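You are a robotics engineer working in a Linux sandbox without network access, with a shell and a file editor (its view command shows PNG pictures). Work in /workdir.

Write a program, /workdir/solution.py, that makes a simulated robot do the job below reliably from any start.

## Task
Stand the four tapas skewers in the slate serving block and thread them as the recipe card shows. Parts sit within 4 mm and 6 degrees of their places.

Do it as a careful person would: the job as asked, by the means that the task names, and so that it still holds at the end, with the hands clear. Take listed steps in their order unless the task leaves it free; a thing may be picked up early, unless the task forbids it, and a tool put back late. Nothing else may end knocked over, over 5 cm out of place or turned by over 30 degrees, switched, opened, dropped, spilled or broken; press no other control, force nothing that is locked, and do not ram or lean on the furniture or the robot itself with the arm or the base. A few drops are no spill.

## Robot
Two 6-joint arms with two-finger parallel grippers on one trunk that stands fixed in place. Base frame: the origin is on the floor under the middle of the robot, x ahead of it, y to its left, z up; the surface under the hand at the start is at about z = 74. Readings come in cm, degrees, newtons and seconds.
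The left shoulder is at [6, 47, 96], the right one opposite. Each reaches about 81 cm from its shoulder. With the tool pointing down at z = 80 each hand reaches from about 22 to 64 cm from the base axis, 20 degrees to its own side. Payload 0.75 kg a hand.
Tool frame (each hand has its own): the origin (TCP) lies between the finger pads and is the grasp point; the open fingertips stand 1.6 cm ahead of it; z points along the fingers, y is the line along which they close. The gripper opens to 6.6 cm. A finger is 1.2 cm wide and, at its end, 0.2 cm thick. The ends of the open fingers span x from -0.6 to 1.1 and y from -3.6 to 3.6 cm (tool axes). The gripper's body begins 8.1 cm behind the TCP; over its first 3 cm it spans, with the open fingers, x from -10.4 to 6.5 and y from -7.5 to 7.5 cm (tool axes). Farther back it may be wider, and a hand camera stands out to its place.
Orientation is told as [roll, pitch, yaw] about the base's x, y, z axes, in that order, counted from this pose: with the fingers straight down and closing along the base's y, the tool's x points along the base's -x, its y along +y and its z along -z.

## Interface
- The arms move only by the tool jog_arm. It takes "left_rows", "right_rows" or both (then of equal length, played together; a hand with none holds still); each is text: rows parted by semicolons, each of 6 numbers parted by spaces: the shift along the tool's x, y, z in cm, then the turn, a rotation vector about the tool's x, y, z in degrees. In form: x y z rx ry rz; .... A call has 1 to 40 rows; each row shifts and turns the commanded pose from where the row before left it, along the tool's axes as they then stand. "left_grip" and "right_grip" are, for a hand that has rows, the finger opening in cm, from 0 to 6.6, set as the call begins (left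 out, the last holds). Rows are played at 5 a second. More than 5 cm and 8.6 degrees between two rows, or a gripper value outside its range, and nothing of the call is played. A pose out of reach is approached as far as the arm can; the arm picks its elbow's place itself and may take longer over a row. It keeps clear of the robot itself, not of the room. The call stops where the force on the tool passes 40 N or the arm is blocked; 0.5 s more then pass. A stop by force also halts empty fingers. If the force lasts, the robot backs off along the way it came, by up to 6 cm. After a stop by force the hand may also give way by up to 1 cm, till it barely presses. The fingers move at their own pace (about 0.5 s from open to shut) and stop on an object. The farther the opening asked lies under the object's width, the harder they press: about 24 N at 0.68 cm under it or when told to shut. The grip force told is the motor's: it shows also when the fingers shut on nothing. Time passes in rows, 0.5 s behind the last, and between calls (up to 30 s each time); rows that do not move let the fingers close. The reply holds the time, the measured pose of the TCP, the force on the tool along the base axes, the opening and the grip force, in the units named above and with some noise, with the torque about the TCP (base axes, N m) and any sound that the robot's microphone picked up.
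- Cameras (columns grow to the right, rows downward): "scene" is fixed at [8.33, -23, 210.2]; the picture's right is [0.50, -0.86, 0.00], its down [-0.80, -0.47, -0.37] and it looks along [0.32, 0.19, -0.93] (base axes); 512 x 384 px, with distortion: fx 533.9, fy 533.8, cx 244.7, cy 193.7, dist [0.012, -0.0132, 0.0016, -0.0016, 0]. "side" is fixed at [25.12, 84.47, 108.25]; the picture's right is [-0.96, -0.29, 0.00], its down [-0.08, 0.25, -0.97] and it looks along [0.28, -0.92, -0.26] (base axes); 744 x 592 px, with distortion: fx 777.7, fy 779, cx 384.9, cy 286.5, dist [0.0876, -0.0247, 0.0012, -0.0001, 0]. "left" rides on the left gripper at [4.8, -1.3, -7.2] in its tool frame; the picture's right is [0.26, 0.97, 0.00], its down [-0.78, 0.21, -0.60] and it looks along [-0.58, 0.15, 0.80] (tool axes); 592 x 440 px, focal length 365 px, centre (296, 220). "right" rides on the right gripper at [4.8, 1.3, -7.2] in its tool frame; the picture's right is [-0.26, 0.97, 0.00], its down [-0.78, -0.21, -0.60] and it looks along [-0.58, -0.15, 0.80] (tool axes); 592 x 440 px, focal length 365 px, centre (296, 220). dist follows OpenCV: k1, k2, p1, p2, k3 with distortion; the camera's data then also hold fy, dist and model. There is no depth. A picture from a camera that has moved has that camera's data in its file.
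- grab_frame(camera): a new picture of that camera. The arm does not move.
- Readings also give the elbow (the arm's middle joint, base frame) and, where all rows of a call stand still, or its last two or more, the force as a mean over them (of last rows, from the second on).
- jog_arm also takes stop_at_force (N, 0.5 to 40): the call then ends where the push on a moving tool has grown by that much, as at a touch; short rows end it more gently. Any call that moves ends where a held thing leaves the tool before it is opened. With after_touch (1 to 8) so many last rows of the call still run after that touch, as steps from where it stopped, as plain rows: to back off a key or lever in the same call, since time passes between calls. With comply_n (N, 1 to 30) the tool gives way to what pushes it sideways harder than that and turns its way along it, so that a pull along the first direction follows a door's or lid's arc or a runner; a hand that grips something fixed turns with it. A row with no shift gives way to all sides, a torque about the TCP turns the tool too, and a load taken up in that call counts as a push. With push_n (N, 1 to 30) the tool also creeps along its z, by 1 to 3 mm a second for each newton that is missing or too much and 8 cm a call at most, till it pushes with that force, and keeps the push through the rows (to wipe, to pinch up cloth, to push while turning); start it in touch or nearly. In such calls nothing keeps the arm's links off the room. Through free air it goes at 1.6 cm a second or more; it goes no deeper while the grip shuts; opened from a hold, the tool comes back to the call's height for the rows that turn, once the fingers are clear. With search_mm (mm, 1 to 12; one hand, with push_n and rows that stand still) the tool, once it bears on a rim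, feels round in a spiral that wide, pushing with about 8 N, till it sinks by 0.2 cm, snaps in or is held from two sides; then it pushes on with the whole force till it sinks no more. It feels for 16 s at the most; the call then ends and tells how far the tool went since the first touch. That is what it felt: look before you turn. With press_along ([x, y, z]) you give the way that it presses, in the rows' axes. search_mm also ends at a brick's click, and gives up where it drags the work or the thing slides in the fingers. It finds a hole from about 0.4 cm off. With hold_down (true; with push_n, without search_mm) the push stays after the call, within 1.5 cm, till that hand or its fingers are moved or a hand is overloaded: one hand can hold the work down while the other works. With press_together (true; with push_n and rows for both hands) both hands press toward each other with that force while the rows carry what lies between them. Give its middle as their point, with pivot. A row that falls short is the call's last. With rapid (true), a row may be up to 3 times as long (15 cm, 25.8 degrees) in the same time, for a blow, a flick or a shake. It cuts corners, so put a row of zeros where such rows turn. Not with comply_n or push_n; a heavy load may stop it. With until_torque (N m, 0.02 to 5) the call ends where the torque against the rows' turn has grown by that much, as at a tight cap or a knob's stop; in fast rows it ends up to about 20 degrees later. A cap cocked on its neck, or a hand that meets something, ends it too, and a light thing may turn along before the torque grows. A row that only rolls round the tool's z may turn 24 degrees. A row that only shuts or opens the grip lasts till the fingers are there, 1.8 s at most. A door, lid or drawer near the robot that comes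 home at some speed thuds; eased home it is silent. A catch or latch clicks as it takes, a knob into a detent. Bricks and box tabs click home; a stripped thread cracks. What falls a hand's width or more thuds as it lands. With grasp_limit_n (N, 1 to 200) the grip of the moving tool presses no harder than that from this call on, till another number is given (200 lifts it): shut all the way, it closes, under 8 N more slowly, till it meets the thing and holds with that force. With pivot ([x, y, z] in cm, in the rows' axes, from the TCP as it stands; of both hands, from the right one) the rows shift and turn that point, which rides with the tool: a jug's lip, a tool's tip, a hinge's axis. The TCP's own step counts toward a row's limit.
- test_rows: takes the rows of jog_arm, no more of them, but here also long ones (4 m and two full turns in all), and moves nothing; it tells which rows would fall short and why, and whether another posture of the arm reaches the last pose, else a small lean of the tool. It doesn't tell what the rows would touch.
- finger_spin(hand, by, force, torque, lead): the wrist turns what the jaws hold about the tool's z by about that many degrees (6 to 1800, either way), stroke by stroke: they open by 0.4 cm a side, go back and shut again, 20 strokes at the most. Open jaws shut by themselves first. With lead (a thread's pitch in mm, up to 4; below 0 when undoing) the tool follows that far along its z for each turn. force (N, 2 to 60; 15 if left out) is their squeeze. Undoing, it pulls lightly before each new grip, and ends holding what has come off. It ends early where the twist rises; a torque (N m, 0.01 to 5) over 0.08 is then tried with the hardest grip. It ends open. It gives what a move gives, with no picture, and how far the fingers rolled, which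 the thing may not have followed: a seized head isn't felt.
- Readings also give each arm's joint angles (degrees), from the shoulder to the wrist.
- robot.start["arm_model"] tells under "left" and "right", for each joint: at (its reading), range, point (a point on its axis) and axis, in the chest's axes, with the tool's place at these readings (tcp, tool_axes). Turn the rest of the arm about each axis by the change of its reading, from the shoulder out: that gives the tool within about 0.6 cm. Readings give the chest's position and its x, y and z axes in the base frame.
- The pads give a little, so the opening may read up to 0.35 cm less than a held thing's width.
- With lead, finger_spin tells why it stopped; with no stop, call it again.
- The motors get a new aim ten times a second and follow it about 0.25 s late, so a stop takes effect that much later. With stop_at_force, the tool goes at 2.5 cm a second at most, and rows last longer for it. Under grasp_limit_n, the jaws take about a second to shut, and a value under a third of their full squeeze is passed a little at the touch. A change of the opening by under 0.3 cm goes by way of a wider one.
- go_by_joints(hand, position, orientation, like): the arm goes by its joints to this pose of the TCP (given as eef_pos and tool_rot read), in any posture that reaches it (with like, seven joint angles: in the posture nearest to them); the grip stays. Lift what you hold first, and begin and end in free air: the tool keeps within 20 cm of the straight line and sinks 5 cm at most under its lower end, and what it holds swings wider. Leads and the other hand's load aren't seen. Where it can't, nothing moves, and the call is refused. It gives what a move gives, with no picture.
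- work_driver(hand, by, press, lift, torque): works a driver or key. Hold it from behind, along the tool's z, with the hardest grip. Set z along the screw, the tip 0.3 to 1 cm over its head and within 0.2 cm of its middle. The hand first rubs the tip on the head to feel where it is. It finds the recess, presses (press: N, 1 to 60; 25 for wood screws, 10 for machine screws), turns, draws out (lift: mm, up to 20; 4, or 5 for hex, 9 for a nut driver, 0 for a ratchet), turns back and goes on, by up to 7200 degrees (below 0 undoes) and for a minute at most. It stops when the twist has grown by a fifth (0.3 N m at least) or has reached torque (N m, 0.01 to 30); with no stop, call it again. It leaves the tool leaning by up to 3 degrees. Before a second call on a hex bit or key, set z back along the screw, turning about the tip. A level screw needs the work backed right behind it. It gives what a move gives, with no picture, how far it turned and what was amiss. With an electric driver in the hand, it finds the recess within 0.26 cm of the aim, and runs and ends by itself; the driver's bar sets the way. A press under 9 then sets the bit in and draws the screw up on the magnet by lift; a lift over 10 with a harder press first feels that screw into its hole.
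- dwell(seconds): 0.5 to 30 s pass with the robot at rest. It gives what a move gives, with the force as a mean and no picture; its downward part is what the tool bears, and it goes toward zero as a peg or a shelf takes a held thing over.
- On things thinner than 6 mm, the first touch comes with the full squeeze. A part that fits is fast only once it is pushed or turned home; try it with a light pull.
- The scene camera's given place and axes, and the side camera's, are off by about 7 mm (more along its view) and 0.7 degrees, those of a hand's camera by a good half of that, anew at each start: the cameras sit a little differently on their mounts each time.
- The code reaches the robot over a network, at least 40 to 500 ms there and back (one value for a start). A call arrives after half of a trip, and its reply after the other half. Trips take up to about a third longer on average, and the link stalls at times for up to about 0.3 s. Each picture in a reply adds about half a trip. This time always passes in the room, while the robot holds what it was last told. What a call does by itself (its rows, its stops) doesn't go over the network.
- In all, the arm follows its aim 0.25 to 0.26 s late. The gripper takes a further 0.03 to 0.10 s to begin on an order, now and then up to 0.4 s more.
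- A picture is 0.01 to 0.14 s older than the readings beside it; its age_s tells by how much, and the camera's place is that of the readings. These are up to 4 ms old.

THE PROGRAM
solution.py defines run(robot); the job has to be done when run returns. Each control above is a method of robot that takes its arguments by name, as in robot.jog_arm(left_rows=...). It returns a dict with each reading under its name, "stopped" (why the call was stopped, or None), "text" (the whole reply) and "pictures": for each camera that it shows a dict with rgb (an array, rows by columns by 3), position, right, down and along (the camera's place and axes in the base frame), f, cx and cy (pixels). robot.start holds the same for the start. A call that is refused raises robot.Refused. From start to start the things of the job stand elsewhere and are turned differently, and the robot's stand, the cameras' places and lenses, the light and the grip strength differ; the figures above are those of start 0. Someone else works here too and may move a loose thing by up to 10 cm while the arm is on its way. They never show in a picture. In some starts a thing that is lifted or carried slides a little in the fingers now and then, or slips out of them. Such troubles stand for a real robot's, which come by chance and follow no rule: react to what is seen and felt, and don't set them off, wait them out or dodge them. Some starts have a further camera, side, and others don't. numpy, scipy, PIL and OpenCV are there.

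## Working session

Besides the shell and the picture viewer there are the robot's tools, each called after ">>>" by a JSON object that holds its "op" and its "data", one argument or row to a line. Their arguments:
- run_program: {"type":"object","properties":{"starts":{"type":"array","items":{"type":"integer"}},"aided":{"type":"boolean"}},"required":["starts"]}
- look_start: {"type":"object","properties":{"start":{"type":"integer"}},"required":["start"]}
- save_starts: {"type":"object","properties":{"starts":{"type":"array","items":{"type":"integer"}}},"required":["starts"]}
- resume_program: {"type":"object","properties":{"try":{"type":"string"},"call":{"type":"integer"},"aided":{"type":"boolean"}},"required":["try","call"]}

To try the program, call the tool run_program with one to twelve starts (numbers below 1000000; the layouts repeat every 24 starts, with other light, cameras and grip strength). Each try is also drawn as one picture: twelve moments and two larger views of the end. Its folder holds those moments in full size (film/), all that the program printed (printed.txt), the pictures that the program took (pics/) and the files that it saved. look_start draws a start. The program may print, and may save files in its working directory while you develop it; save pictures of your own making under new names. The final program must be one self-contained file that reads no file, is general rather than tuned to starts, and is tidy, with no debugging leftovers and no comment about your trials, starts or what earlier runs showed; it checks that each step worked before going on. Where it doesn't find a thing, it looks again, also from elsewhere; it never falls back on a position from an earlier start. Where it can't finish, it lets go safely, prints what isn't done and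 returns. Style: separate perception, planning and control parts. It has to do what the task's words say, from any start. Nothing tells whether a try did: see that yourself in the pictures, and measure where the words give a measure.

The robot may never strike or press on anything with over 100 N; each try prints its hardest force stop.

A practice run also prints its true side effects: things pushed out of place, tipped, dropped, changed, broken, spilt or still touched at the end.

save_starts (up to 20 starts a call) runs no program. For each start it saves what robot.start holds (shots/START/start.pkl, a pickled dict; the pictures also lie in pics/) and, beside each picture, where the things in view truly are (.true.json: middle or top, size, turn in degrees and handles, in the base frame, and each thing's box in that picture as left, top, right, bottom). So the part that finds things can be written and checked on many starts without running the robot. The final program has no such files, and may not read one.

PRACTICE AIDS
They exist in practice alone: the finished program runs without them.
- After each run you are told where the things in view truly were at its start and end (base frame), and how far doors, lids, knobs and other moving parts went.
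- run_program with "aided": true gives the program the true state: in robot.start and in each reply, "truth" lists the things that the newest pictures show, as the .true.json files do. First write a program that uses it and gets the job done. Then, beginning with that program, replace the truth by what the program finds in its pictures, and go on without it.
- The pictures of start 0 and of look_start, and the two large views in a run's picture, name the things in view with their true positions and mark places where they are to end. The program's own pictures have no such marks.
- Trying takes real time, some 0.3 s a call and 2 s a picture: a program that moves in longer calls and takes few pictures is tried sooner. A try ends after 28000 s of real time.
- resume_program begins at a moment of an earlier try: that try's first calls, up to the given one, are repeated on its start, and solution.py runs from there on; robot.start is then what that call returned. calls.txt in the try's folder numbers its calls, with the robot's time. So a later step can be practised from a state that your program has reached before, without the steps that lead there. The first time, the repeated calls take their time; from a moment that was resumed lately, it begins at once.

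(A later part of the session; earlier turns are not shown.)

```bash
cd /workdir && cat src/35_calibration.py src/38_finding.py
```

```text
# =============================================================================
# Perception: where the tools and their cameras truly are
# =============================================================================

class Calibration:
    """How an arm's readings relate to the true poses of its tool and its camera.

    The errors are six joint offsets, the give of four joints under the arm's weight, a shift of the
    shoulder, and a turn and a shift of the camera on its mount.
    """

    SPREAD = np.concatenate([np.radians([0.8] * 3 + [2.5] * 3 + [0.6] * 4), [0.3] * 3,
                             np.radians([0.35] * 3), [0.25, 0.25, 0.7]])
    MOUNT = slice(13, 19)

    def __init__(self, hand, nominal_mount):
        self.hand, self.nominal_mount = hand, nominal_mount
        self.errors = np.zeros(len(self.SPREAD))
        self.wood = np.zeros(3, np.float32)
        self.sample = None

    def deflection(self, joints, errors):
        give = np.zeros(errors.shape[:-1] + (6,))
        give[..., 1:5] = errors[..., 6:10]
        return errors[..., :6] + give * gravity_load(self.hand, joints)

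    def tool(self, joints, errors=None):
        errors = self.errors if errors is None else errors
        return shifted(forward(self.hand, joints + self.deflection(joints, errors)), errors[..., 10:13])

    def mount(self, errors=None):
        return self.nominal_mount @ nudge((self.errors if errors is None else errors)[..., self.MOUNT])

    def joints_for(self, tool):
        """The joint readings at which the tool truly has a pose."""
        true = backward(self.hand, shifted(tool, -self.errors[10:13]))
        return true - self.deflection(true - self.errors[:6], self.errors)

    def span(self, tool):
        """How far the wrist is from the shoulder at a tool pose."""
        return np.linalg.norm(wrist_offset(self.hand, shifted(tool, -self.errors[10:13])), axis=-1)

    def view(self, picture, joints, opening):
        view = View(picture)
        view.joints, view.opening = joints, opening
        return self.situate(view)

    def situate(self, view):
        """Puts a view of this hand's camera where it truly was."""
        view.tool, view.wood = self.tool(view.joints), self.wood
        view.pose, view.screens = view.tool @ self.mount(), finger_bodies(view.tool, view.opening)
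        return view


def table_tone(views):
    """The tone of the table's wood in one camera's views."""
    spots = np.stack(np.meshgrid(np.arange(24.0, 70.0), np.arange(-45.0, 45.0), [TABLE]), -1).reshape(-1, 3)
    return commonest(np.concatenate([tones(view.sample(view.project(spots[view.shows(spots, margin=0.8)])))
                                     for view in views]))


def sight_fingers(calibration, views):
    """Finds the fingers' outline, which stays put while the table moves behind it, and fits the mount to it."""
    view = views[0]
    steady = np.percentile([other.rgb[..., 0] for other in views], 75, axis=0).astype(np.float32)
    stretches = [(np.linspace(start, end, count), np.tile(np.subtract(end, start), (count, 1)),
                  np.tile(outward, (count, 1))) for start, end, outward, count in FINGER_OUTLINE]
    points, tangents, outward = (np.concatenate(column) for column in zip(*stretches))
    fingers = finger_frames(view.opening)
    points = np.concatenate([carry(finger, points) for finger in fingers])
    tangents, outward = (np.concatenate([ways @ axes(finger) for finger in fingers]) for ways in (tangents, outward))
    errors, sighting = np.zeros(6), None
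    for reach in (45, 25, 10, 5, 3):
        seen_from = inverse(calibration.nominal_mount @ nudge(errors))
        local = carry(seen_from, points)
        across = np.cross(tangents @ axes(seen_from).T, local)
        normals = unit(across[:, :2] * np.sign(np.sum(across * (outward @ axes(seen_from).T), 1))[:, None])
        offsets = np.arange(-reach - 2.0, reach + 2.1, 0.25)
        pixels = view.pixels(local)[:, None] + offsets[:, None] * normals[:, None]
        profile = view.sample(pixels, steady)
        rise = (profile[:, 8:] - profile[:, :-8]) * (profile[:, :-8] < 0.6 * np.median(steady[:120]))
        rise = cv2.GaussianBlur(rise * view.within(pixels[:, 4:-4]), (9, 1), 2.0)
        found = pixels[np.arange(len(points)), rise.argmax(1) + 4]
        sighting = Sighting(points, found, normals, 1.0 * (rise.max(1) > 12.0))
        errors, _ = settle(lambda trial: misses(view, inverse(calibration.nominal_mount @ nudge(trial)), sighting),
                           errors, Calibration.SPREAD[Calibration.MOUNT], 0.2 * sighting.weights, max(0.5, reach / 6), 6)
    calibration.errors[Calibration.MOUNT] = errors
    return sighting


def flat_nudge(values):
    """The frame for a shift along the table and a turn about the vertical."""
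    return frame(values * [1.0, 1.0, 0.0], about(2, values[..., 2]))


def adjust(calibrations, block, views, fingers, sightings, softness):
    """Fits the arms' errors and the block's pose to the sightings of the block and of the fingers."""
    count, origin = len(Calibration.SPREAD), block.pose

    def residuals(trial):
        pose, rows = origin @ flat_nudge(trial[:, :3]), []
        for number, hand in enumerate(HANDS):
            errors = trial[:, 3 + number * count:][:, :count]
            mount = calibrations[hand].mount(errors)
            rows.append(misses(views[hand][0], inverse(mount), fingers[hand]))
            for view, sighting in sightings[hand]:
                camera = calibrations[hand].tool(view.joints, errors) @ mount
                rows.append(misses(view, inverse(camera) @ pose, sighting))
        return np.concatenate(rows, -1)

    weights = np.concatenate([part for hand in HANDS for part in
                              [3.0 * fingers[hand].weights] + [sighting.weights for _, sighting in sightings[hand]]])
    start = np.concatenate([np.zeros(3)] + [calibrations[hand].errors for hand in HANDS])
    spread = np.concatenate([[3.0, 3.0, 0.1], Calibration.SPREAD, Calibration.SPREAD])
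    values, _ = settle(residuals, start, spread, 0.1 * weights, softness, 5)
    block.pose = origin @ flat_nudge(values[:3])
    for number, hand in enumerate(HANDS):
        calibrations[hand].errors = values[3 + number * count:][:count]
        for view in views[hand]:
            calibrations[hand].situate(view)


def calibrate(calibrations, block, views):
    """Calibrates both arms on their views of the block. Returns the share of its edges that fit, by hand."""
    fingers = {}
    for hand in HANDS:
        calibrations[hand].wood = table_tone(views[hand])
        fingers[hand] = sight_fingers(calibrations[hand], views[hand])
        for view in views[hand]:
            calibrations[hand].situate(view)
    for search, reach in ((70, 12), (30, 8), (0, 6), (0, 3), (0, 2)):
        sightings = {hand: [] for hand in HANDS}
        for hand, view in ((hand, view) for hand in HANDS for view in views[hand]):
            lines = outline(block.shape, block.pose, view)
            if len(lines.points) > 30:
                shift = best_shift(view, block, lines, search) if search else (0.0, 0.0)
                sightings[hand].append((view, sight_edges(view, lines, reach, shift)))
        adjust(calibrations, block, views, fingers, sightings, reach / 4)
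    return {hand: np.median([agreement(block, view) for view in views[hand]]) for hand in HANDS}


# =============================================================================
# Perception: finding things on the table
# =============================================================================

CELL = 0.5
GRID = np.stack(np.meshgrid(np.arange(16.0, 92.0, CELL), np.arange(-76.0, 70.0, CELL), [0.0], indexing="ij"), -1)[:, :, 0]
WORKTOP = (GRID[..., 0] > 19.5) & (GRID[..., 0] < 82.0) & (GRID[..., 1] > -72.0) & (GRID[..., 1] < 60.0)
SURE, LIKELY = 0.75, 0.5


def mosaic(views, heights, measure, bodies=()):
    """Maps of the table at given heights: the mean of some measures over the views that show a cell."""
    points = (GRID + np.multiply.outer(heights, UP)).reshape(-1, 3)
    total, maps = np.zeros(len(points)), 0.0
    for view in views:
        seen = view.shows(points, bodies, 0.3)
        sight = place(view.pose) - points[seen]
        weight = sight[:, 2] ** 2 / np.sum(sight * sight, 1)
        values = np.array(measure(view, view.project(points[seen])))
        maps = maps + np.zeros((len(values), len(points)))
        total[seen] += weight
        maps[:, seen] += weight * values
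    return (maps / (total + 0.1)).reshape((-1,) + GRID.shape[:2]).astype(np.float32)


def colours(*names):
    def measure(view, pixels):
        tone = view.tone(pixels)
        return [likeness(tone, name) for name in names]
    return measure


def dark_spots(view, pixels):
    """A measure that shows pale things on a pale board by their bore or their shade."""
    light, strength = tones(view.rgb)[..., 0], []
    for width in (3.5, 8.0):
        smooth = cv2.GaussianBlur(light, (0, 0), width)
        xx, xy, yy = (view.sample(pixels, cv2.Sobel(smooth, -1, 2 - k, k, scale=0.25)) for k in range(3))
        strength.append(width**2 * (0.5 * (xx + yy) - np.hypot(0.5 * (xx - yy), xy)))
    return [np.clip(np.max(strength, 0) / 0.1, 0.0, 1.0)]


def peaks(merit, count, apart):
    """The highest spots of a map, or of a stack of maps, some way apart: layer, place and merit of each."""
    merit, found = merit.reshape((-1,) + GRID.shape[:2]).copy(), []
    for _ in range(count):
        layer, row, column = np.unravel_index(merit.argmax(), merit.shape)
        found.append((layer, GRID[row, column], merit.max()))
        merit[:, np.linalg.norm(GRID - GRID[row, column], axis=-1) < apart] = -1.0
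    return found


def slab_guesses(views, name, count, bodies=()):
    """The likeliest poses of a flat-topped thing, or of the card by its foot."""
    half = SHAPES[name].half
    height, middle = half[2], np.zeros(3)
    yaws = np.radians(np.arange(0.0, 180.0, 4.0))
    if name == "card":
        height, middle, half, yaws = 0.0, np.array([2.0, 0.0, 0.0]), np.array([2.0, half[1]]), yaws / 2 - np.pi / 4
    colour, wood = mosaic(views, TABLE + height, colours(name, "wood"), bodies)
    steps = np.arange(-50, 51) * CELL
    offsets = np.stack(np.meshgrid(steps, steps, [0.0], indexing="ij"), -1)[:, :, 0]
    merits = []
    for yaw in yaws:
        local = offsets @ about(2, yaw) - middle
        beyond = (np.abs(local[..., :2]) - half[:2]).max(-1)
        inside, around = beyond < -0.3, (beyond > 0.3) & (beyond < 2.5) & ((name != "card") | (local[..., 0] < 0))
        inside, around = np.float32(inside / inside.sum()), np.float32(around / around.sum())
        standing_out = cv2.filter2D(colour, -1, inside - around, borderType=cv2.BORDER_CONSTANT)
        on_wood = cv2.filter2D(wood, -1, around, borderType=cv2.BORDER_CONSTANT)
        merits.append(standing_out * np.minimum(1.0, 0.1 + 1.5 * on_wood))
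    return [frame(spot + TABLE * UP, about(2, yaws[layer])) for layer, spot, _ in peaks(np.array(merits), count, 10.0)]


def bodies_of(things, but=None):
    return [body for thing in things if thing is not but for body in thing.bodies()]


def near(thing, spot, distance):
    """Whether a thing is within a distance of a spot, seen from above."""
    return np.linalg.norm((place(thing.pose) - spot)[:2]) < distance


def best_views(views, thing, bodies, count=4):
    """The views that show most of a thing and from nearest, taken from places apart."""
    points = carry(thing.pose, thing.shape.skin[::len(thing.shape.skin) // 24 + 1])
    merits = np.array([view.shows(points, bodies, -0.2).mean() for view in views])
    merits = (merits > 0.15) * merits**2 * [min(view.scale(points.mean(0)), 25.0) for view in views]
    sights, chosen = unit([place(view.pose) - points.mean(0) for view in views]), []
    while len(chosen) < count and merits.max() > 0.0:
        chosen.append(merits.argmax())
        merits *= np.minimum(1.0, 0.4 + 1.5 * np.linalg.norm(sights - sights[chosen[-1]], axis=1))
        merits[chosen] = 0.0
    return [views[index] for index in chosen]


def support(spots, slabs):
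    """The height of what lies under spots."""
    heights = np.full(spots.shape[:-1], TABLE)
    for slab in (slab for slab in slabs if slab.name != "card"):
        over = np.all(np.abs(carry(inverse(slab.pose), spots)[..., :2]) < slab.shape.half[:2], -1)
        heights[over] = TABLE + slab.shape.half[2]
    return heights


def resting(name, spot, rotation, slabs):
    """The pose of a thing, turned so, that has sunk onto whatever lies under a spot."""
    points = SHAPES[name].points @ rotation.T + spot * [1.0, 1.0, 0.0]
    return frame([*spot[:2], np.max(support(points, slabs) - points[:, 2])], rotation)


def postures(name):
    """The ways in which a piece can come to rest: on an end, on its side or leaning."""
    standing = about(2, np.radians(np.arange(0.0, 90.0, 15.0 if name == "manchego" else 90.0)))
    lying = about(2, np.radians(np.arange(0.0, 180.0, 15.0))) @ about(1, np.pi / 2)
    return standing, lying, about(2, np.radians(np.arange(0.0, 360.0, 30.0))) @ about(1, np.pi / 4)


def merit_of(found):
    return found.edges


def identify(name, spot, views, things):
    """The best fit of a piece that lies near a spot, in whichever posture."""
    slabs = [thing for thing in things if thing.name in SLABS]
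    piece = Thing(name, frame(spot + (support(spot[None], slabs)[0] + 1.0 - spot[2]) * UP))
    bodies = bodies_of([thing for thing in things if near(thing, spot, thing.shape.extent + 5.0)])
    views = best_views(views, piece, bodies, 5)
    best = fit(piece, views, leeway(0.0, 30.0, 1.0, 0.5), 1.5, bodies, reaches=(0.4, 0.25))
    spot = place(best.pose)
    for rotations, tilt in zip(postures(name), (2.0, 10.0, 15.0)):
        trials = [fit(Thing(name, frame(spot, rotation)), views, leeway(tilt, 10.0, 0.5, 0.5), 0.0, bodies,
                      reaches=(0.4, 0.25, 0.14, 0.08)) for rotation in rotations]
        best = max([best] + trials, key=merit_of)
        if best.edges > SURE or best.edges < 0.2:
            break
    return best


def piece_spots(views, things, names):
    """For each kind of piece, spots where one may lie, the likeliest first."""
    slabs = [thing for thing in things if thing.name in SLABS]
    heights, bodies = support(GRID, slabs), bodies_of(slabs)
    merits = [cv2.GaussianBlur(colour, (0, 0), 1.2) - cv2.GaussianBlur(colour, (0, 0), 5.0)
              for colour in mosaic(views, heights + 1.3, colours(*names), bodies)]
    if "onion" in names:
        dark = cv2.GaussianBlur(mosaic(views, heights + 1.8, dark_spots, bodies)[0], (0, 0), 0.7)
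        merits[names.index("onion")] = np.where(heights > TABLE, 0.8 * dark, merits[names.index("onion")])
    return {name: [spot for _, spot, height in peaks(merit * WORKTOP, 14, 2.0) if height > 0.1]
            for name, merit in zip(names, merits)}


def find_pieces(views, things, missing):
    """Pieces that are not among the known things; missing tells how many of each kind."""
    names = sorted((name for name in PIECES if missing[name] > 0), key=lambda name: name == "onion")
    trials = []
    for name, spots in piece_spots(views, things, names).items() if names else ():
        for spot in spots:
            sure = [Thing(kind, found.pose) for kind, found in trials if found.edges > SURE]
            if sum(piece.name == name for piece in sure) >= missing[name]:
                break
            if not any(near(thing, spot, 1.5) for thing in things + sure if thing.name in PIECES):
                trials.append((name, identify(name, spot, views, things + sure)))
    pieces = []
    for name, found in sorted(trials, key=lambda trial: -trial[1].edges - 0.3 * trial[1].colour):
        if (found.edges > LIKELY and sum(piece.name == name for piece in pieces) < missing[name]
                and not any(near(piece, place(found.pose), 1.5) for piece in pieces)):
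            pieces.append(Thing(name, found.pose))
    return pieces
```

```bash
cd /workdir && cat src/40_room.py src/42_looks.py src/45_grasps.py src/50_arm.py
```

```text
# =============================================================================
# Planning: reach, clearance and routes
# =============================================================================

LOWEST_JOINTS = np.radians([-130.0, -55.0, -70.0, -130.0, 10.0, -168.0])
HIGHEST_JOINTS = np.radians([130.0, 69.6, 78.0, 130.0, 122.0, 168.0])
LONGEST_SPAN = 60.0
AMPLE = 2.5
PALM_POINTS = np.concatenate([body.corners for body in PALM])


def excess(value, scale):
    return (np.maximum(value, 0.0) / scale) ** 2


def strain(calibration, tools):
    """A cost for each tool pose that grows toward the limits of the arm, and is infinite beyond them."""
    joints, span = calibration.joints_for(tools), calibration.span(tools)
    _, shoulder, _, forearm, pitch, roll = np.moveaxis(np.degrees(joints), -1, 0)
    cost = (excess(span - 56.0, 3.0) + excess(shoulder - 63.0, 4.0) + excess(32.0 - pitch, 12.0)
            + excess(pitch - 108.0, 10.0) + (forearm / 70.0) ** 2 + (roll / 170.0) ** 2)
    within = np.all((joints > LOWEST_JOINTS) & (joints < HIGHEST_JOINTS), -1) & (span < LONGEST_SPAN)
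    return np.where(within, cost, np.inf)


def hand_distance(points, opening):
    """The distance of points, given in the tool's frame, from the hand."""
    folded = points.copy()
    folded[:, 1] = np.abs(folded[:, 1]) - opening / 2
    return np.min([body.distance(folded) for body in FINGER_BODIES] + [body.distance(points) - 0.2 for body in PALM], 0)


class Room:
    """What a hand has to keep clear of: some things, and all that is below a floor."""

    def __init__(self, things, floor=TABLE):
        self.floor = floor
        self.skin = np.concatenate([carry(thing.pose, thing.shape.skin) for thing in things])
        self.tree = KDTree(self.skin)
        self.slabs = [(thing.shape.parts[0], inverse(thing.pose)) for thing in things if thing.name in SLABS]
        self.slabs.append((PEDESTAL, np.eye(4)))

    def above_slabs(self, points):
        return np.min([points[..., 2] - self.floor] + [body.distance(carry(back, points.reshape(-1, 3))).reshape(
            points.shape[:-1]) for body, back in self.slabs], 0)

    def clearance(self, hand, tools, opening, load=None):
        """The gap, up to an ample one, that each tool pose leaves; the load is a thing posed in the tool's frame."""
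        fingers = np.concatenate([carry(finger, FINGER) for finger in finger_frames(opening)])
        tips = np.where(fingers[:, 2] > 0.0, 4.0, 1.0)
        gaps = np.minimum((self.above_slabs(carry(tools, fingers)) * tips).min(1),
                          self.above_slabs(carry(tools, PALM_POINTS)).min(1) - 0.2)
        for first in range(0, len(tools), 100):
            batch = slice(first, first + 100)
            gaps[batch] = np.minimum(gaps[batch], self.skin_gaps(hand, tools[batch], opening))
        if load is not None:
            beads = carry(tools @ load.pose, load.shape.beads[:, :3])
            near = self.tree.query(beads, distance_upper_bound=6.0)[0]
            gaps = np.minimum(gaps, (np.minimum(near, self.above_slabs(beads)) - load.shape.beads[:, 3]).min(1))
        return np.minimum(gaps, AMPLE)

    def skin_gaps(self, hand, tools, opening):
        gaps = np.full(len(tools), AMPLE)
        wrists = place(tools) - HAND_LENGTH * tools[:, :3, 2]
        middles = 0.5 * (wrists + place(tools))
        skin = self.skin[np.all((self.skin > middles.min(0) - 16.0) & (self.skin < middles.max(0) + 16.0), 1)]
        which, point = np.nonzero(np.sum(skin * skin, 1) - 2 * middles @ skin.T < 16.0**2 - np.sum(middles**2, 1)[:, None])
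        local = np.einsum("ni,nij->nj", skin[point] - place(tools)[which], axes(tools)[which])
        near = (local[:, 2] < 1.7 + AMPLE) & ((local[:, 2] < -7.0 + AMPLE) | (np.abs(local[:, 0]) < 2.7 + AMPLE))
        np.minimum.at(gaps, which[near], hand_distance(local[near], opening))
        tall = self.skin[self.skin[:, 2] > TABLE + 8.0][::3]
        if len(tall):
            forearms = linkage(hand, backward(hand, tools))[0] - wrists
            offsets = tall - wrists[:, None]
            along = np.clip(np.einsum("mni,mi->mn", offsets, forearms) / FOREARM**2, 0.0, 1.0)
            gaps = np.minimum(gaps, np.linalg.norm(offsets - along[..., None] * forearms[:, None], axis=2).min(1) - 4.5)
        return gaps


def raised(hand, tool, height):
    """A tool pose lifted to a height, and drawn toward the shoulder as far as that takes."""
    tool = shifted(tool, max(0.0, height - place(tool)[2]) * UP)
    wrist = wrist_offset(hand, tool)
    beyond = np.linalg.norm(wrist[:2]) - np.sqrt((LONGEST_SPAN - 1.5) ** 2 - wrist[2] ** 2)
    return shifted(tool, -max(0.0, beyond) * unit(wrist * [1.0, 1.0, 0.0]))


def straight(calibration, start, end, step):
    """Joint readings along the straight way between two tool poses, about a step apart."""
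    distance, angle = gap(start, end)
    count = int(np.ceil(max(distance, 30.0 * angle, 1e-3) / step))
    return calibration.joints_for(between(start, end, np.arange(1, count + 1) / count))


def swing(calibration, start, end, step):
    """Joint readings that change evenly between two tool poses."""
    first, last = calibration.joints_for(start), calibration.joints_for(end)
    count = int(np.ceil(max(gap(start, end)[0], 30.0 * np.abs(last - first).max(), 1e-3) / step))
    return np.linspace(first, last, count + 1)[1:]


def route(calibration, room, start, goal, opening, load=None):
    """Joint readings on a way to a goal that passes over whatever lies between; None if there is none."""
    hand, best = calibration.hand, (np.inf, None)
    for height in (0.0, 83.0, 88.0, 93.0, 97.0, 102.0, 108.0):
        over = [raised(hand, tool, height) if place(tool)[2] < height else tool for tool in (start, goal)]
        joints = np.concatenate([straight(calibration, start, over[0], 1.0), swing(calibration, *over, 1.0),
                                 straight(calibration, over[1], goal, 1.0)])
        tools = calibration.tool(joints)
        gaps = room.clearance(hand, tools, opening, load)
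        gone = np.linalg.norm(place(tools)[:, None] - [place(start), place(goal)], axis=2)
        lack = np.max(np.minimum(AMPLE - 0.3, np.min(0.8 * gaps[[0, -1]] + 0.1 * gone, 1)) - gaps)
        if np.all((joints > LOWEST_JOINTS - 0.05) & (joints < HIGHEST_JOINTS + 0.05)) and lack < best[0]:
            best = (lack, joints if gaps.min() >= min(0.0, gaps[0] - 0.1) else None)
        if best[0] <= 0.0:
            break
    return best[1]


# =============================================================================
# Planning: where to look from
# =============================================================================

def lookouts(calibration, room, random):
    """Random tool poses high over the table from which the hand's camera looks down."""
    side = np.sign(SHOULDER[calibration.hand][1])
    joints = np.radians(random.uniform([-35, -25, -55, -45, 45, -160], [70, 55, 45, 45, 115, 160], (9000, 6)))
    tools = calibration.tool(joints * [-side, 1, 1, 1, 1, 1])
    x, y, z = place(tools).T
    tools = tools[(x > 24.0) & (x < 72.0) & (side * y > -14.0) & (side * y < 62.0) & (z > 93.0) & (z < 108.0)
                  & ((tools @ calibration.mount())[:, 2, 2] < -0.62) & (tools[:, 2, 2] < -0.6)]
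    tools = tools[np.isfinite(strain(calibration, tools))]
    return tools[room.clearance(calibration.hand, shifted(tools, -2.0 * UP), WIDEST) >= AMPLE]


def prospects(calibration, tools, points):
    """For each tool pose and point, how well the camera would see it: 0 if not at all, else its pixels to the cm."""
    sample = calibration.sample
    local = carry(inverse(tools @ calibration.mount()), points)
    pixels = sample.pixels(local)
    across = np.stack(np.meshgrid(*(np.arange(0.0, size, 8.0) for size in sample.size)), -1)
    rays = np.concatenate([(across - sample.centre) / sample.focal, np.ones(across.shape[:2] + (1,))], -1)
    open_view = sample.shows(carry(sample.pose, 30.0 * rays.reshape(-1, 3)), margin=0.5).reshape(rays.shape[:2])
    column, row = np.moveaxis(np.clip(pixels // 8, 0, np.array(open_view.shape[::-1]) - 1).astype(int), -1, 0)
    return (sample.within(pixels, 15.0) & open_view[row, column]) * sample.focal[0] / np.linalg.norm(local, axis=-1)


def in_order(calibration, tools, start):
    """Tool poses ordered so that each is near the one before."""
    joints, left, ordered = [calibration.joints_for(tool) for tool in tools], list(range(len(tools))), []
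    while left:
        ordered.append(min(left, key=lambda index: np.abs((joints[index] - start) * [2, 2, 2, 1, 1, 1]).max()))
        start = joints[ordered[-1]]
        left.remove(ordered[-1])
    return [tools[index] for index in ordered]


def calibration_poses(calibration, room, block, random, count=8):
    """Tool poses that show the block from postures as unlike each other as can be."""
    tools = lookouts(calibration, room, random)
    seen = prospects(calibration, tools, carry(block.pose, block.shape.skin[::6]))
    merit = np.mean(np.minimum(seen, 11.0), 1)
    tools = tools[merit >= min(0.8 * merit.max(), np.sort(merit)[-5 * count])]
    joints = calibration.joints_for(tools) * [2.0, 2.0, 1.5, 1.5, 1.5, 0.8]
    chosen = [int(np.argmin(np.linalg.norm(joints - joints.mean(0), axis=1)))]
    while len(chosen) < count:
        chosen.append(int(np.linalg.norm(joints[:, None] - joints[chosen], axis=2).min(1).argmax()))
    return list(tools[chosen])


def worth(calibration, tools, points):
    """From 0 to 1 for each tool pose and point: whether the camera would see it steeply and from near."""
    steep = unit(place(tools @ calibration.mount())[:, None] - points)[..., 2]
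    return np.clip(prospects(calibration, tools, points) / 4.0 - 1.5, 0.0, 1.0) * np.clip(4.0 * steep - 2.0, 0.0, 1.0)


def covering_poses(calibrations, room, points, wanted, random):
    """For each hand, tool poses that between them show each point as often as is wanted."""
    options = {hand: lookouts(calibrations[hand], room, random) for hand in HANDS}
    worths = np.concatenate([worth(calibrations[hand], options[hand], points) for hand in HANDS])
    eyes = np.concatenate([place(options[hand] @ calibrations[hand].mount()) for hand in HANDS])
    options, chosen = [(hand, tool) for hand in HANDS for tool in options[hand]], {hand: [] for hand in HANDS}
    while True:
        gains = np.minimum(worths, wanted).sum(1)
        best = gains.argmax()
        if gains[best] < max(0.3, 0.025 * len(points)):
            return chosen
        chosen[options[best][0]].append(options[best][1])
        wanted = np.maximum(wanted - worths[best], 0.0)
        worths[np.linalg.norm(eyes - eyes[best], axis=1) < 8.0] = 0.0


# =============================================================================
# Planning: grasps, and moves of one thing from where it is to where it belongs
# =============================================================================

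BACK_OFF = 7.0
PAD_MIDDLE, FINGERTIP = 0.3, 1.66
TIGHTEST = 0.1

# A place for a thing: its pose there, how far above that the straight way in begins, how far above it
# the thing may be let go, and whether its turn about the vertical matters.
Berth = namedtuple("Berth", "pose entry highest_release squared room")
Pick = namedtuple("Pick", "cost tool grip opening")
Placing = namedtuple("Placing", "cost pose drop")
Move = namedtuple("Move", "cost hand pick berth")


def backed(tools, distance):
    return tools @ frame(np.multiply.outer(distance, -UP))


def width_between_fingers(shape, grip):
    """How wide a thing, posed in the tool's frame, is where the fingers close on it."""
    return np.ptp(carry(grip, shape.parts[0].corners)[..., 1], axis=-1)


def crowding(gaps):
    return np.where(gaps > TIGHTEST, 2.0 * excess(1.3 - gaps, 1.0), np.inf)


def hold_tools(thing, headings, leans):
    """Tool poses that have a thing between the fingertips, which stay above its underside."""
    half = thing.shape.parts[0].corners.max(0)
    ahead = (min(half[0], half[2]) - 0.2 - 0.5 * np.abs(np.sin(leans))) / np.cos(leans)
    grasp = np.stack([np.full(len(leans), PAD_MIDDLE), np.zeros(len(leans)), FINGERTIP - np.clip(ahead, 0.35, 0.8)], -1)
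    return frame(place(thing.pose), leaning(headings, leans)) @ frame(-grasp)


def picks(calibration, room, thing):
    """The best way to pick a thing up for each way that it can sit in the hand."""
    leans = np.radians(np.arange(-55.0, 56.0, 5.0))
    askew, own = np.zeros(36), np.radians(np.arange(0.0, 360.0, 10.0))
    if thing.name == "manchego" or tilt_of(thing.pose) > np.radians(15):
        askew = np.tile(np.radians([0.0, -8.0, 8.0, -16.0, 16.0, -25.0, 25.0]), 4)
        own = heading_of(thing.pose[:3, 2 if tilt_of(thing.pose) > np.radians(15) else 0])
        own = own + np.repeat(np.arange(4) * np.pi / 2, 7)
    askew, own, leans = np.tile(askew, len(leans)), np.tile(own, len(leans)), np.repeat(leans, len(own))
    tools = hold_tools(thing, own + askew, leans)
    grips = inverse(hold_tools(thing, own, leans)) @ thing.pose
    opening = 1.7 + 2 * thing.shape.parts[0].corners.max()
    cost = (strain(calibration, tools) + (leans / 0.7) ** 2 + (askew / 0.2) ** 2
            + 0.2 * strain(calibration, backed(tools, BACK_OFF)) + 0.2 * strain(calibration, shifted(tools, 3.0 * UP)))
    worst = np.zeros(len(cost))
    for distance in (0.0, BACK_OFF / 3, 2 * BACK_OFF / 3, BACK_OFF):
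        left = np.isfinite(cost + worst)
        if left.any():
            worst[left] = np.maximum(worst[left], crowding(room.clearance(
                calibration.hand, backed(tools[left], distance), opening)))
    cost, best = cost + worst, {}
    for index in np.argsort(cost)[:np.isfinite(cost).sum()]:
        best.setdefault(tuple(np.round(grips[index, :3, 2] * 15.0) + 0.0), index)
    return [Pick(cost[index], tools[index], grips[index], opening) for index in best.values()]


def placings(calibration, name, grips, berth):
    """The best way to bring a thing into a berth, or None, for each way that it sits in the hand."""
    hand, turns = calibration.hand, np.radians(np.arange(0.0, 360.0, 90.0 if berth.squared else 10.0))
    poses = frame(place(berth.pose), about(2, turns) @ axes(berth.pose))
    if name != "skewer" and tilt_of(berth.pose) < 0.1:
        poses = np.concatenate([poses, poses @ frame(rotation=about(0, np.pi))])
    owner, poses = np.repeat(np.arange(len(grips)), len(poses)), np.tile(poses, (len(grips), 1, 1))
    tools = poses @ inverse(np.array(grips))[owner]
    sensible = (tools[:, 2, 2] < -np.cos(np.radians(68))) & (np.abs(tools[:, 2, 1]) < 0.35)
    owner, poses, tools = owner[sensible], poses[sensible], tools[sensible]
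    opening = 0.9 + 2 * SHAPES[name].parts[0].corners.max()
    worst, cost, drops = np.zeros(len(tools)), np.full(len(tools), np.inf), np.zeros(len(tools))
    for height in np.linspace(berth.entry, 0.0, int(berth.entry / 1.1) + 2):
        here = np.where(np.isfinite(worst), strain(calibration, shifted(tools, height * UP)), np.inf)
        left = np.isfinite(here)
        if left.any():
            here[left] += crowding(berth.room.clearance(hand, shifted(tools[left], height * UP), opening))
        worst = np.maximum(worst, here)
        if height <= berth.highest_release:
            better = worst + 1.2 * height + 1.5 * (height > 0.0) < cost
            cost[better], drops[better] = (worst + 1.2 * height + 1.5 * (height > 0.0))[better], height
    cost += (np.arccos(np.minimum(-tools[:, 2, 2], 1.0)) / 0.7) ** 2
    best = [None] * len(grips)
    for index in np.argsort(cost)[:np.isfinite(cost).sum()]:
        if best[owner[index]] is None:
            retreat = backed(shifted(tools[index], drops[index] * UP), np.array([2.0, 4.5, BACK_OFF]))
            if np.isfinite(strain(calibration, retreat) + crowding(berth.room.clearance(hand, retreat, opening))).all():
                best[owner[index]] = Placing(cost[index], poses[index], drops[index])
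    return best


def direct_moves(calibrations, name, options, berth):
    """For each hand that can take a thing straight into a berth, the best move; options are its picks by hand."""
    moves = []
    for hand, choices in options.items():
        if choices and np.linalg.norm((place(berth.pose) - SHOULDER[hand])[:2]) < LONGEST_SPAN + HAND_LENGTH:
            ways = placings(calibrations[hand], name, [pick.grip for pick in choices], berth)
            paired = [Move(pick.cost + way.cost, hand, pick, berth) for pick, way in zip(choices, ways) if way]
            moves += [min(paired, key=cost_of)] if paired else []
    return moves


def cost_of(option):
    return option.cost


# =============================================================================
# Control: one arm
# =============================================================================

class Setback(Exception):
    """A step did not go as planned; the things have to be looked at again."""


class Arm:
    """Moves an arm to true tool poses, leading each joint by what it sags and what its friction holds back."""

    SAG = np.radians([0.0, 1.5, 0.75, 0.0, 0.1, 0.0])
    FRICTION = np.radians([0.2, 0.2, 0.5, 0.15, 0.3, 0.22])
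    LOADED_FRICTION = np.radians([0.0, 0.85, 0.05, 0.0, 0.0, 0.0])
    SLACK = np.radians(0.04)

    def __init__(self, robot, hand):
        self.robot, self.hand = robot, hand
        self.read(robot.start)
        mount = inverse(forward(hand, self.joints)) @ camera_pose(robot.start["pictures"][hand])
        self.calibration = Calibration(hand, mount)
        self.sense = np.zeros(6)
        self.surplus = np.zeros((2, 6))
        self.command = self.joints - self.lag(self.joints, self.sense)

    def read(self, reply):
        self.joints = backward(self.hand, pose_from_reading(reply[self.hand + "_eef_pos"], reply[self.hand + "_tool_rot"]))
        self.opening = min(reply[self.hand + "_grip_width"], WIDEST)
        self.squeeze = reply[self.hand + "_grip_force"]

    @property
    def tool(self):
        return self.calibration.tool(self.joints)

    def lag(self, joints, sense):
        """By how much joints rest beyond their commands, after moving in a sense from -1 to 1."""
        load = gravity_load(self.hand, joints)
        learnt = 0.5 * ((1 - sense) * self.surplus[0] + (1 + sense) * self.surplus[1])
        return self.SAG * load - (self.FRICTION + self.LOADED_FRICTION * np.abs(load)) * sense + learnt

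    def jump(self, tool):
        """Goes to a pose in free air by the robot's own way, which also ties the command to a known pose."""
        joints = self.calibration.joints_for(tool)
        asked = forward(self.hand, joints)
        self.sense, self.command = np.sign(joints - self.joints), joints
        self.read(self.robot.go_by_joints(hand=self.hand, position=place(asked).tolist(),
                                          orientation=reading_angles(asked).tolist()))

    def rows_to(self, commands):
        """The rows of jog_arm that lead through joint commands, none of them too long."""
        rows = []
        for command in commands:
            distance, angle = gap(forward(self.hand, self.command), forward(self.hand, command))
            count = int(max(distance / 4.6, angle / np.radians(7.8))) + 1
            poses = forward(self.hand, np.linspace(self.command, command, count + 1))
            steps = twist_of(inverse(poses[:-1]) @ poses[1:])
            rows += [[*step[3:], *np.degrees(step[:3])] for step in steps]
            self.command = command
        return rows

    def play(self, rows, **options):
        for first in range(0, len(rows), 40):
            text = "; ".join(" ".join(f"{value:.5f}" for value in row) for row in rows[first:first + 40])
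            reply = self.robot.jog_arm(**{self.hand + "_rows": text}, **options)
            self.read(reply)
            if reply["stopped"]:
                self.command = self.joints - self.lag(self.joints, self.sense)
                raise Setback(f"the {self.hand} arm was stopped: {reply['stopped']}")

    def follow(self, path, rest=1, free=True, **options):
        """Passes through joint readings, one a row. In free air, what is left over at the end is learnt."""
        commands, before = [], self.joints
        for joints in path:
            self.sense = np.clip(self.sense + (joints - before) / self.SLACK, -1.0, 1.0)
            commands.append(joints - self.lag(joints, self.sense))
            before = joints
        self.play(self.rows_to(commands) + [[0.0] * 6] * rest, **options)
        left_over = self.joints - path[-1]
        if np.abs(left_over).max() > np.radians(5.0):
            self.command = self.joints - self.lag(self.joints, self.sense)
            raise Setback(f"the {self.hand} arm fell short of its way")
        if free:
            share = np.array([1 - self.sense, 1 + self.sense]) / (1 + self.sense**2)
            self.surplus = np.clip(self.surplus + share * left_over, -0.015, 0.015)

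    def travel(self, path, **options):
        """Follows a finely spaced route at travelling speed, starting and ending gently."""
        count = len(path)
        rows = int(count / 3.0) + 3
        progress = np.cumsum(np.minimum(np.minimum(np.arange(1, rows + 1), np.arange(rows, 0, -1)), 3.0))
        self.follow(path[np.maximum(np.round(progress / progress[-1] * count).astype(int) - 1, 0)], **options)

    def glide(self, tool, step=1.0, **options):
        self.follow(straight(self.calibration, self.tool, tool, step), **options)

    def align(self, tool, tolerance=0.06, tries=4):
        """Corrects the pose until the fingertips are within a tolerance of where they should be."""
        for _ in range(tries):
            distance, angle = gap(backed(self.tool, -1.0), backed(tool, -1.0))
            if distance < tolerance and angle < np.radians(0.6):
                break
            self.glide(tool, 0.5, rest=2)

    def set_fingers(self, opening, rest=4, **options):
        self.play([[0.0] * 6] * rest, **{self.hand + "_grip": float(np.clip(opening, 0.0, WIDEST))}, **options)

    def look(self):
        picture = self.robot.grab_frame(camera=self.hand)["pictures"][self.hand]
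        return self.calibration.view(picture, self.joints, self.opening)
```

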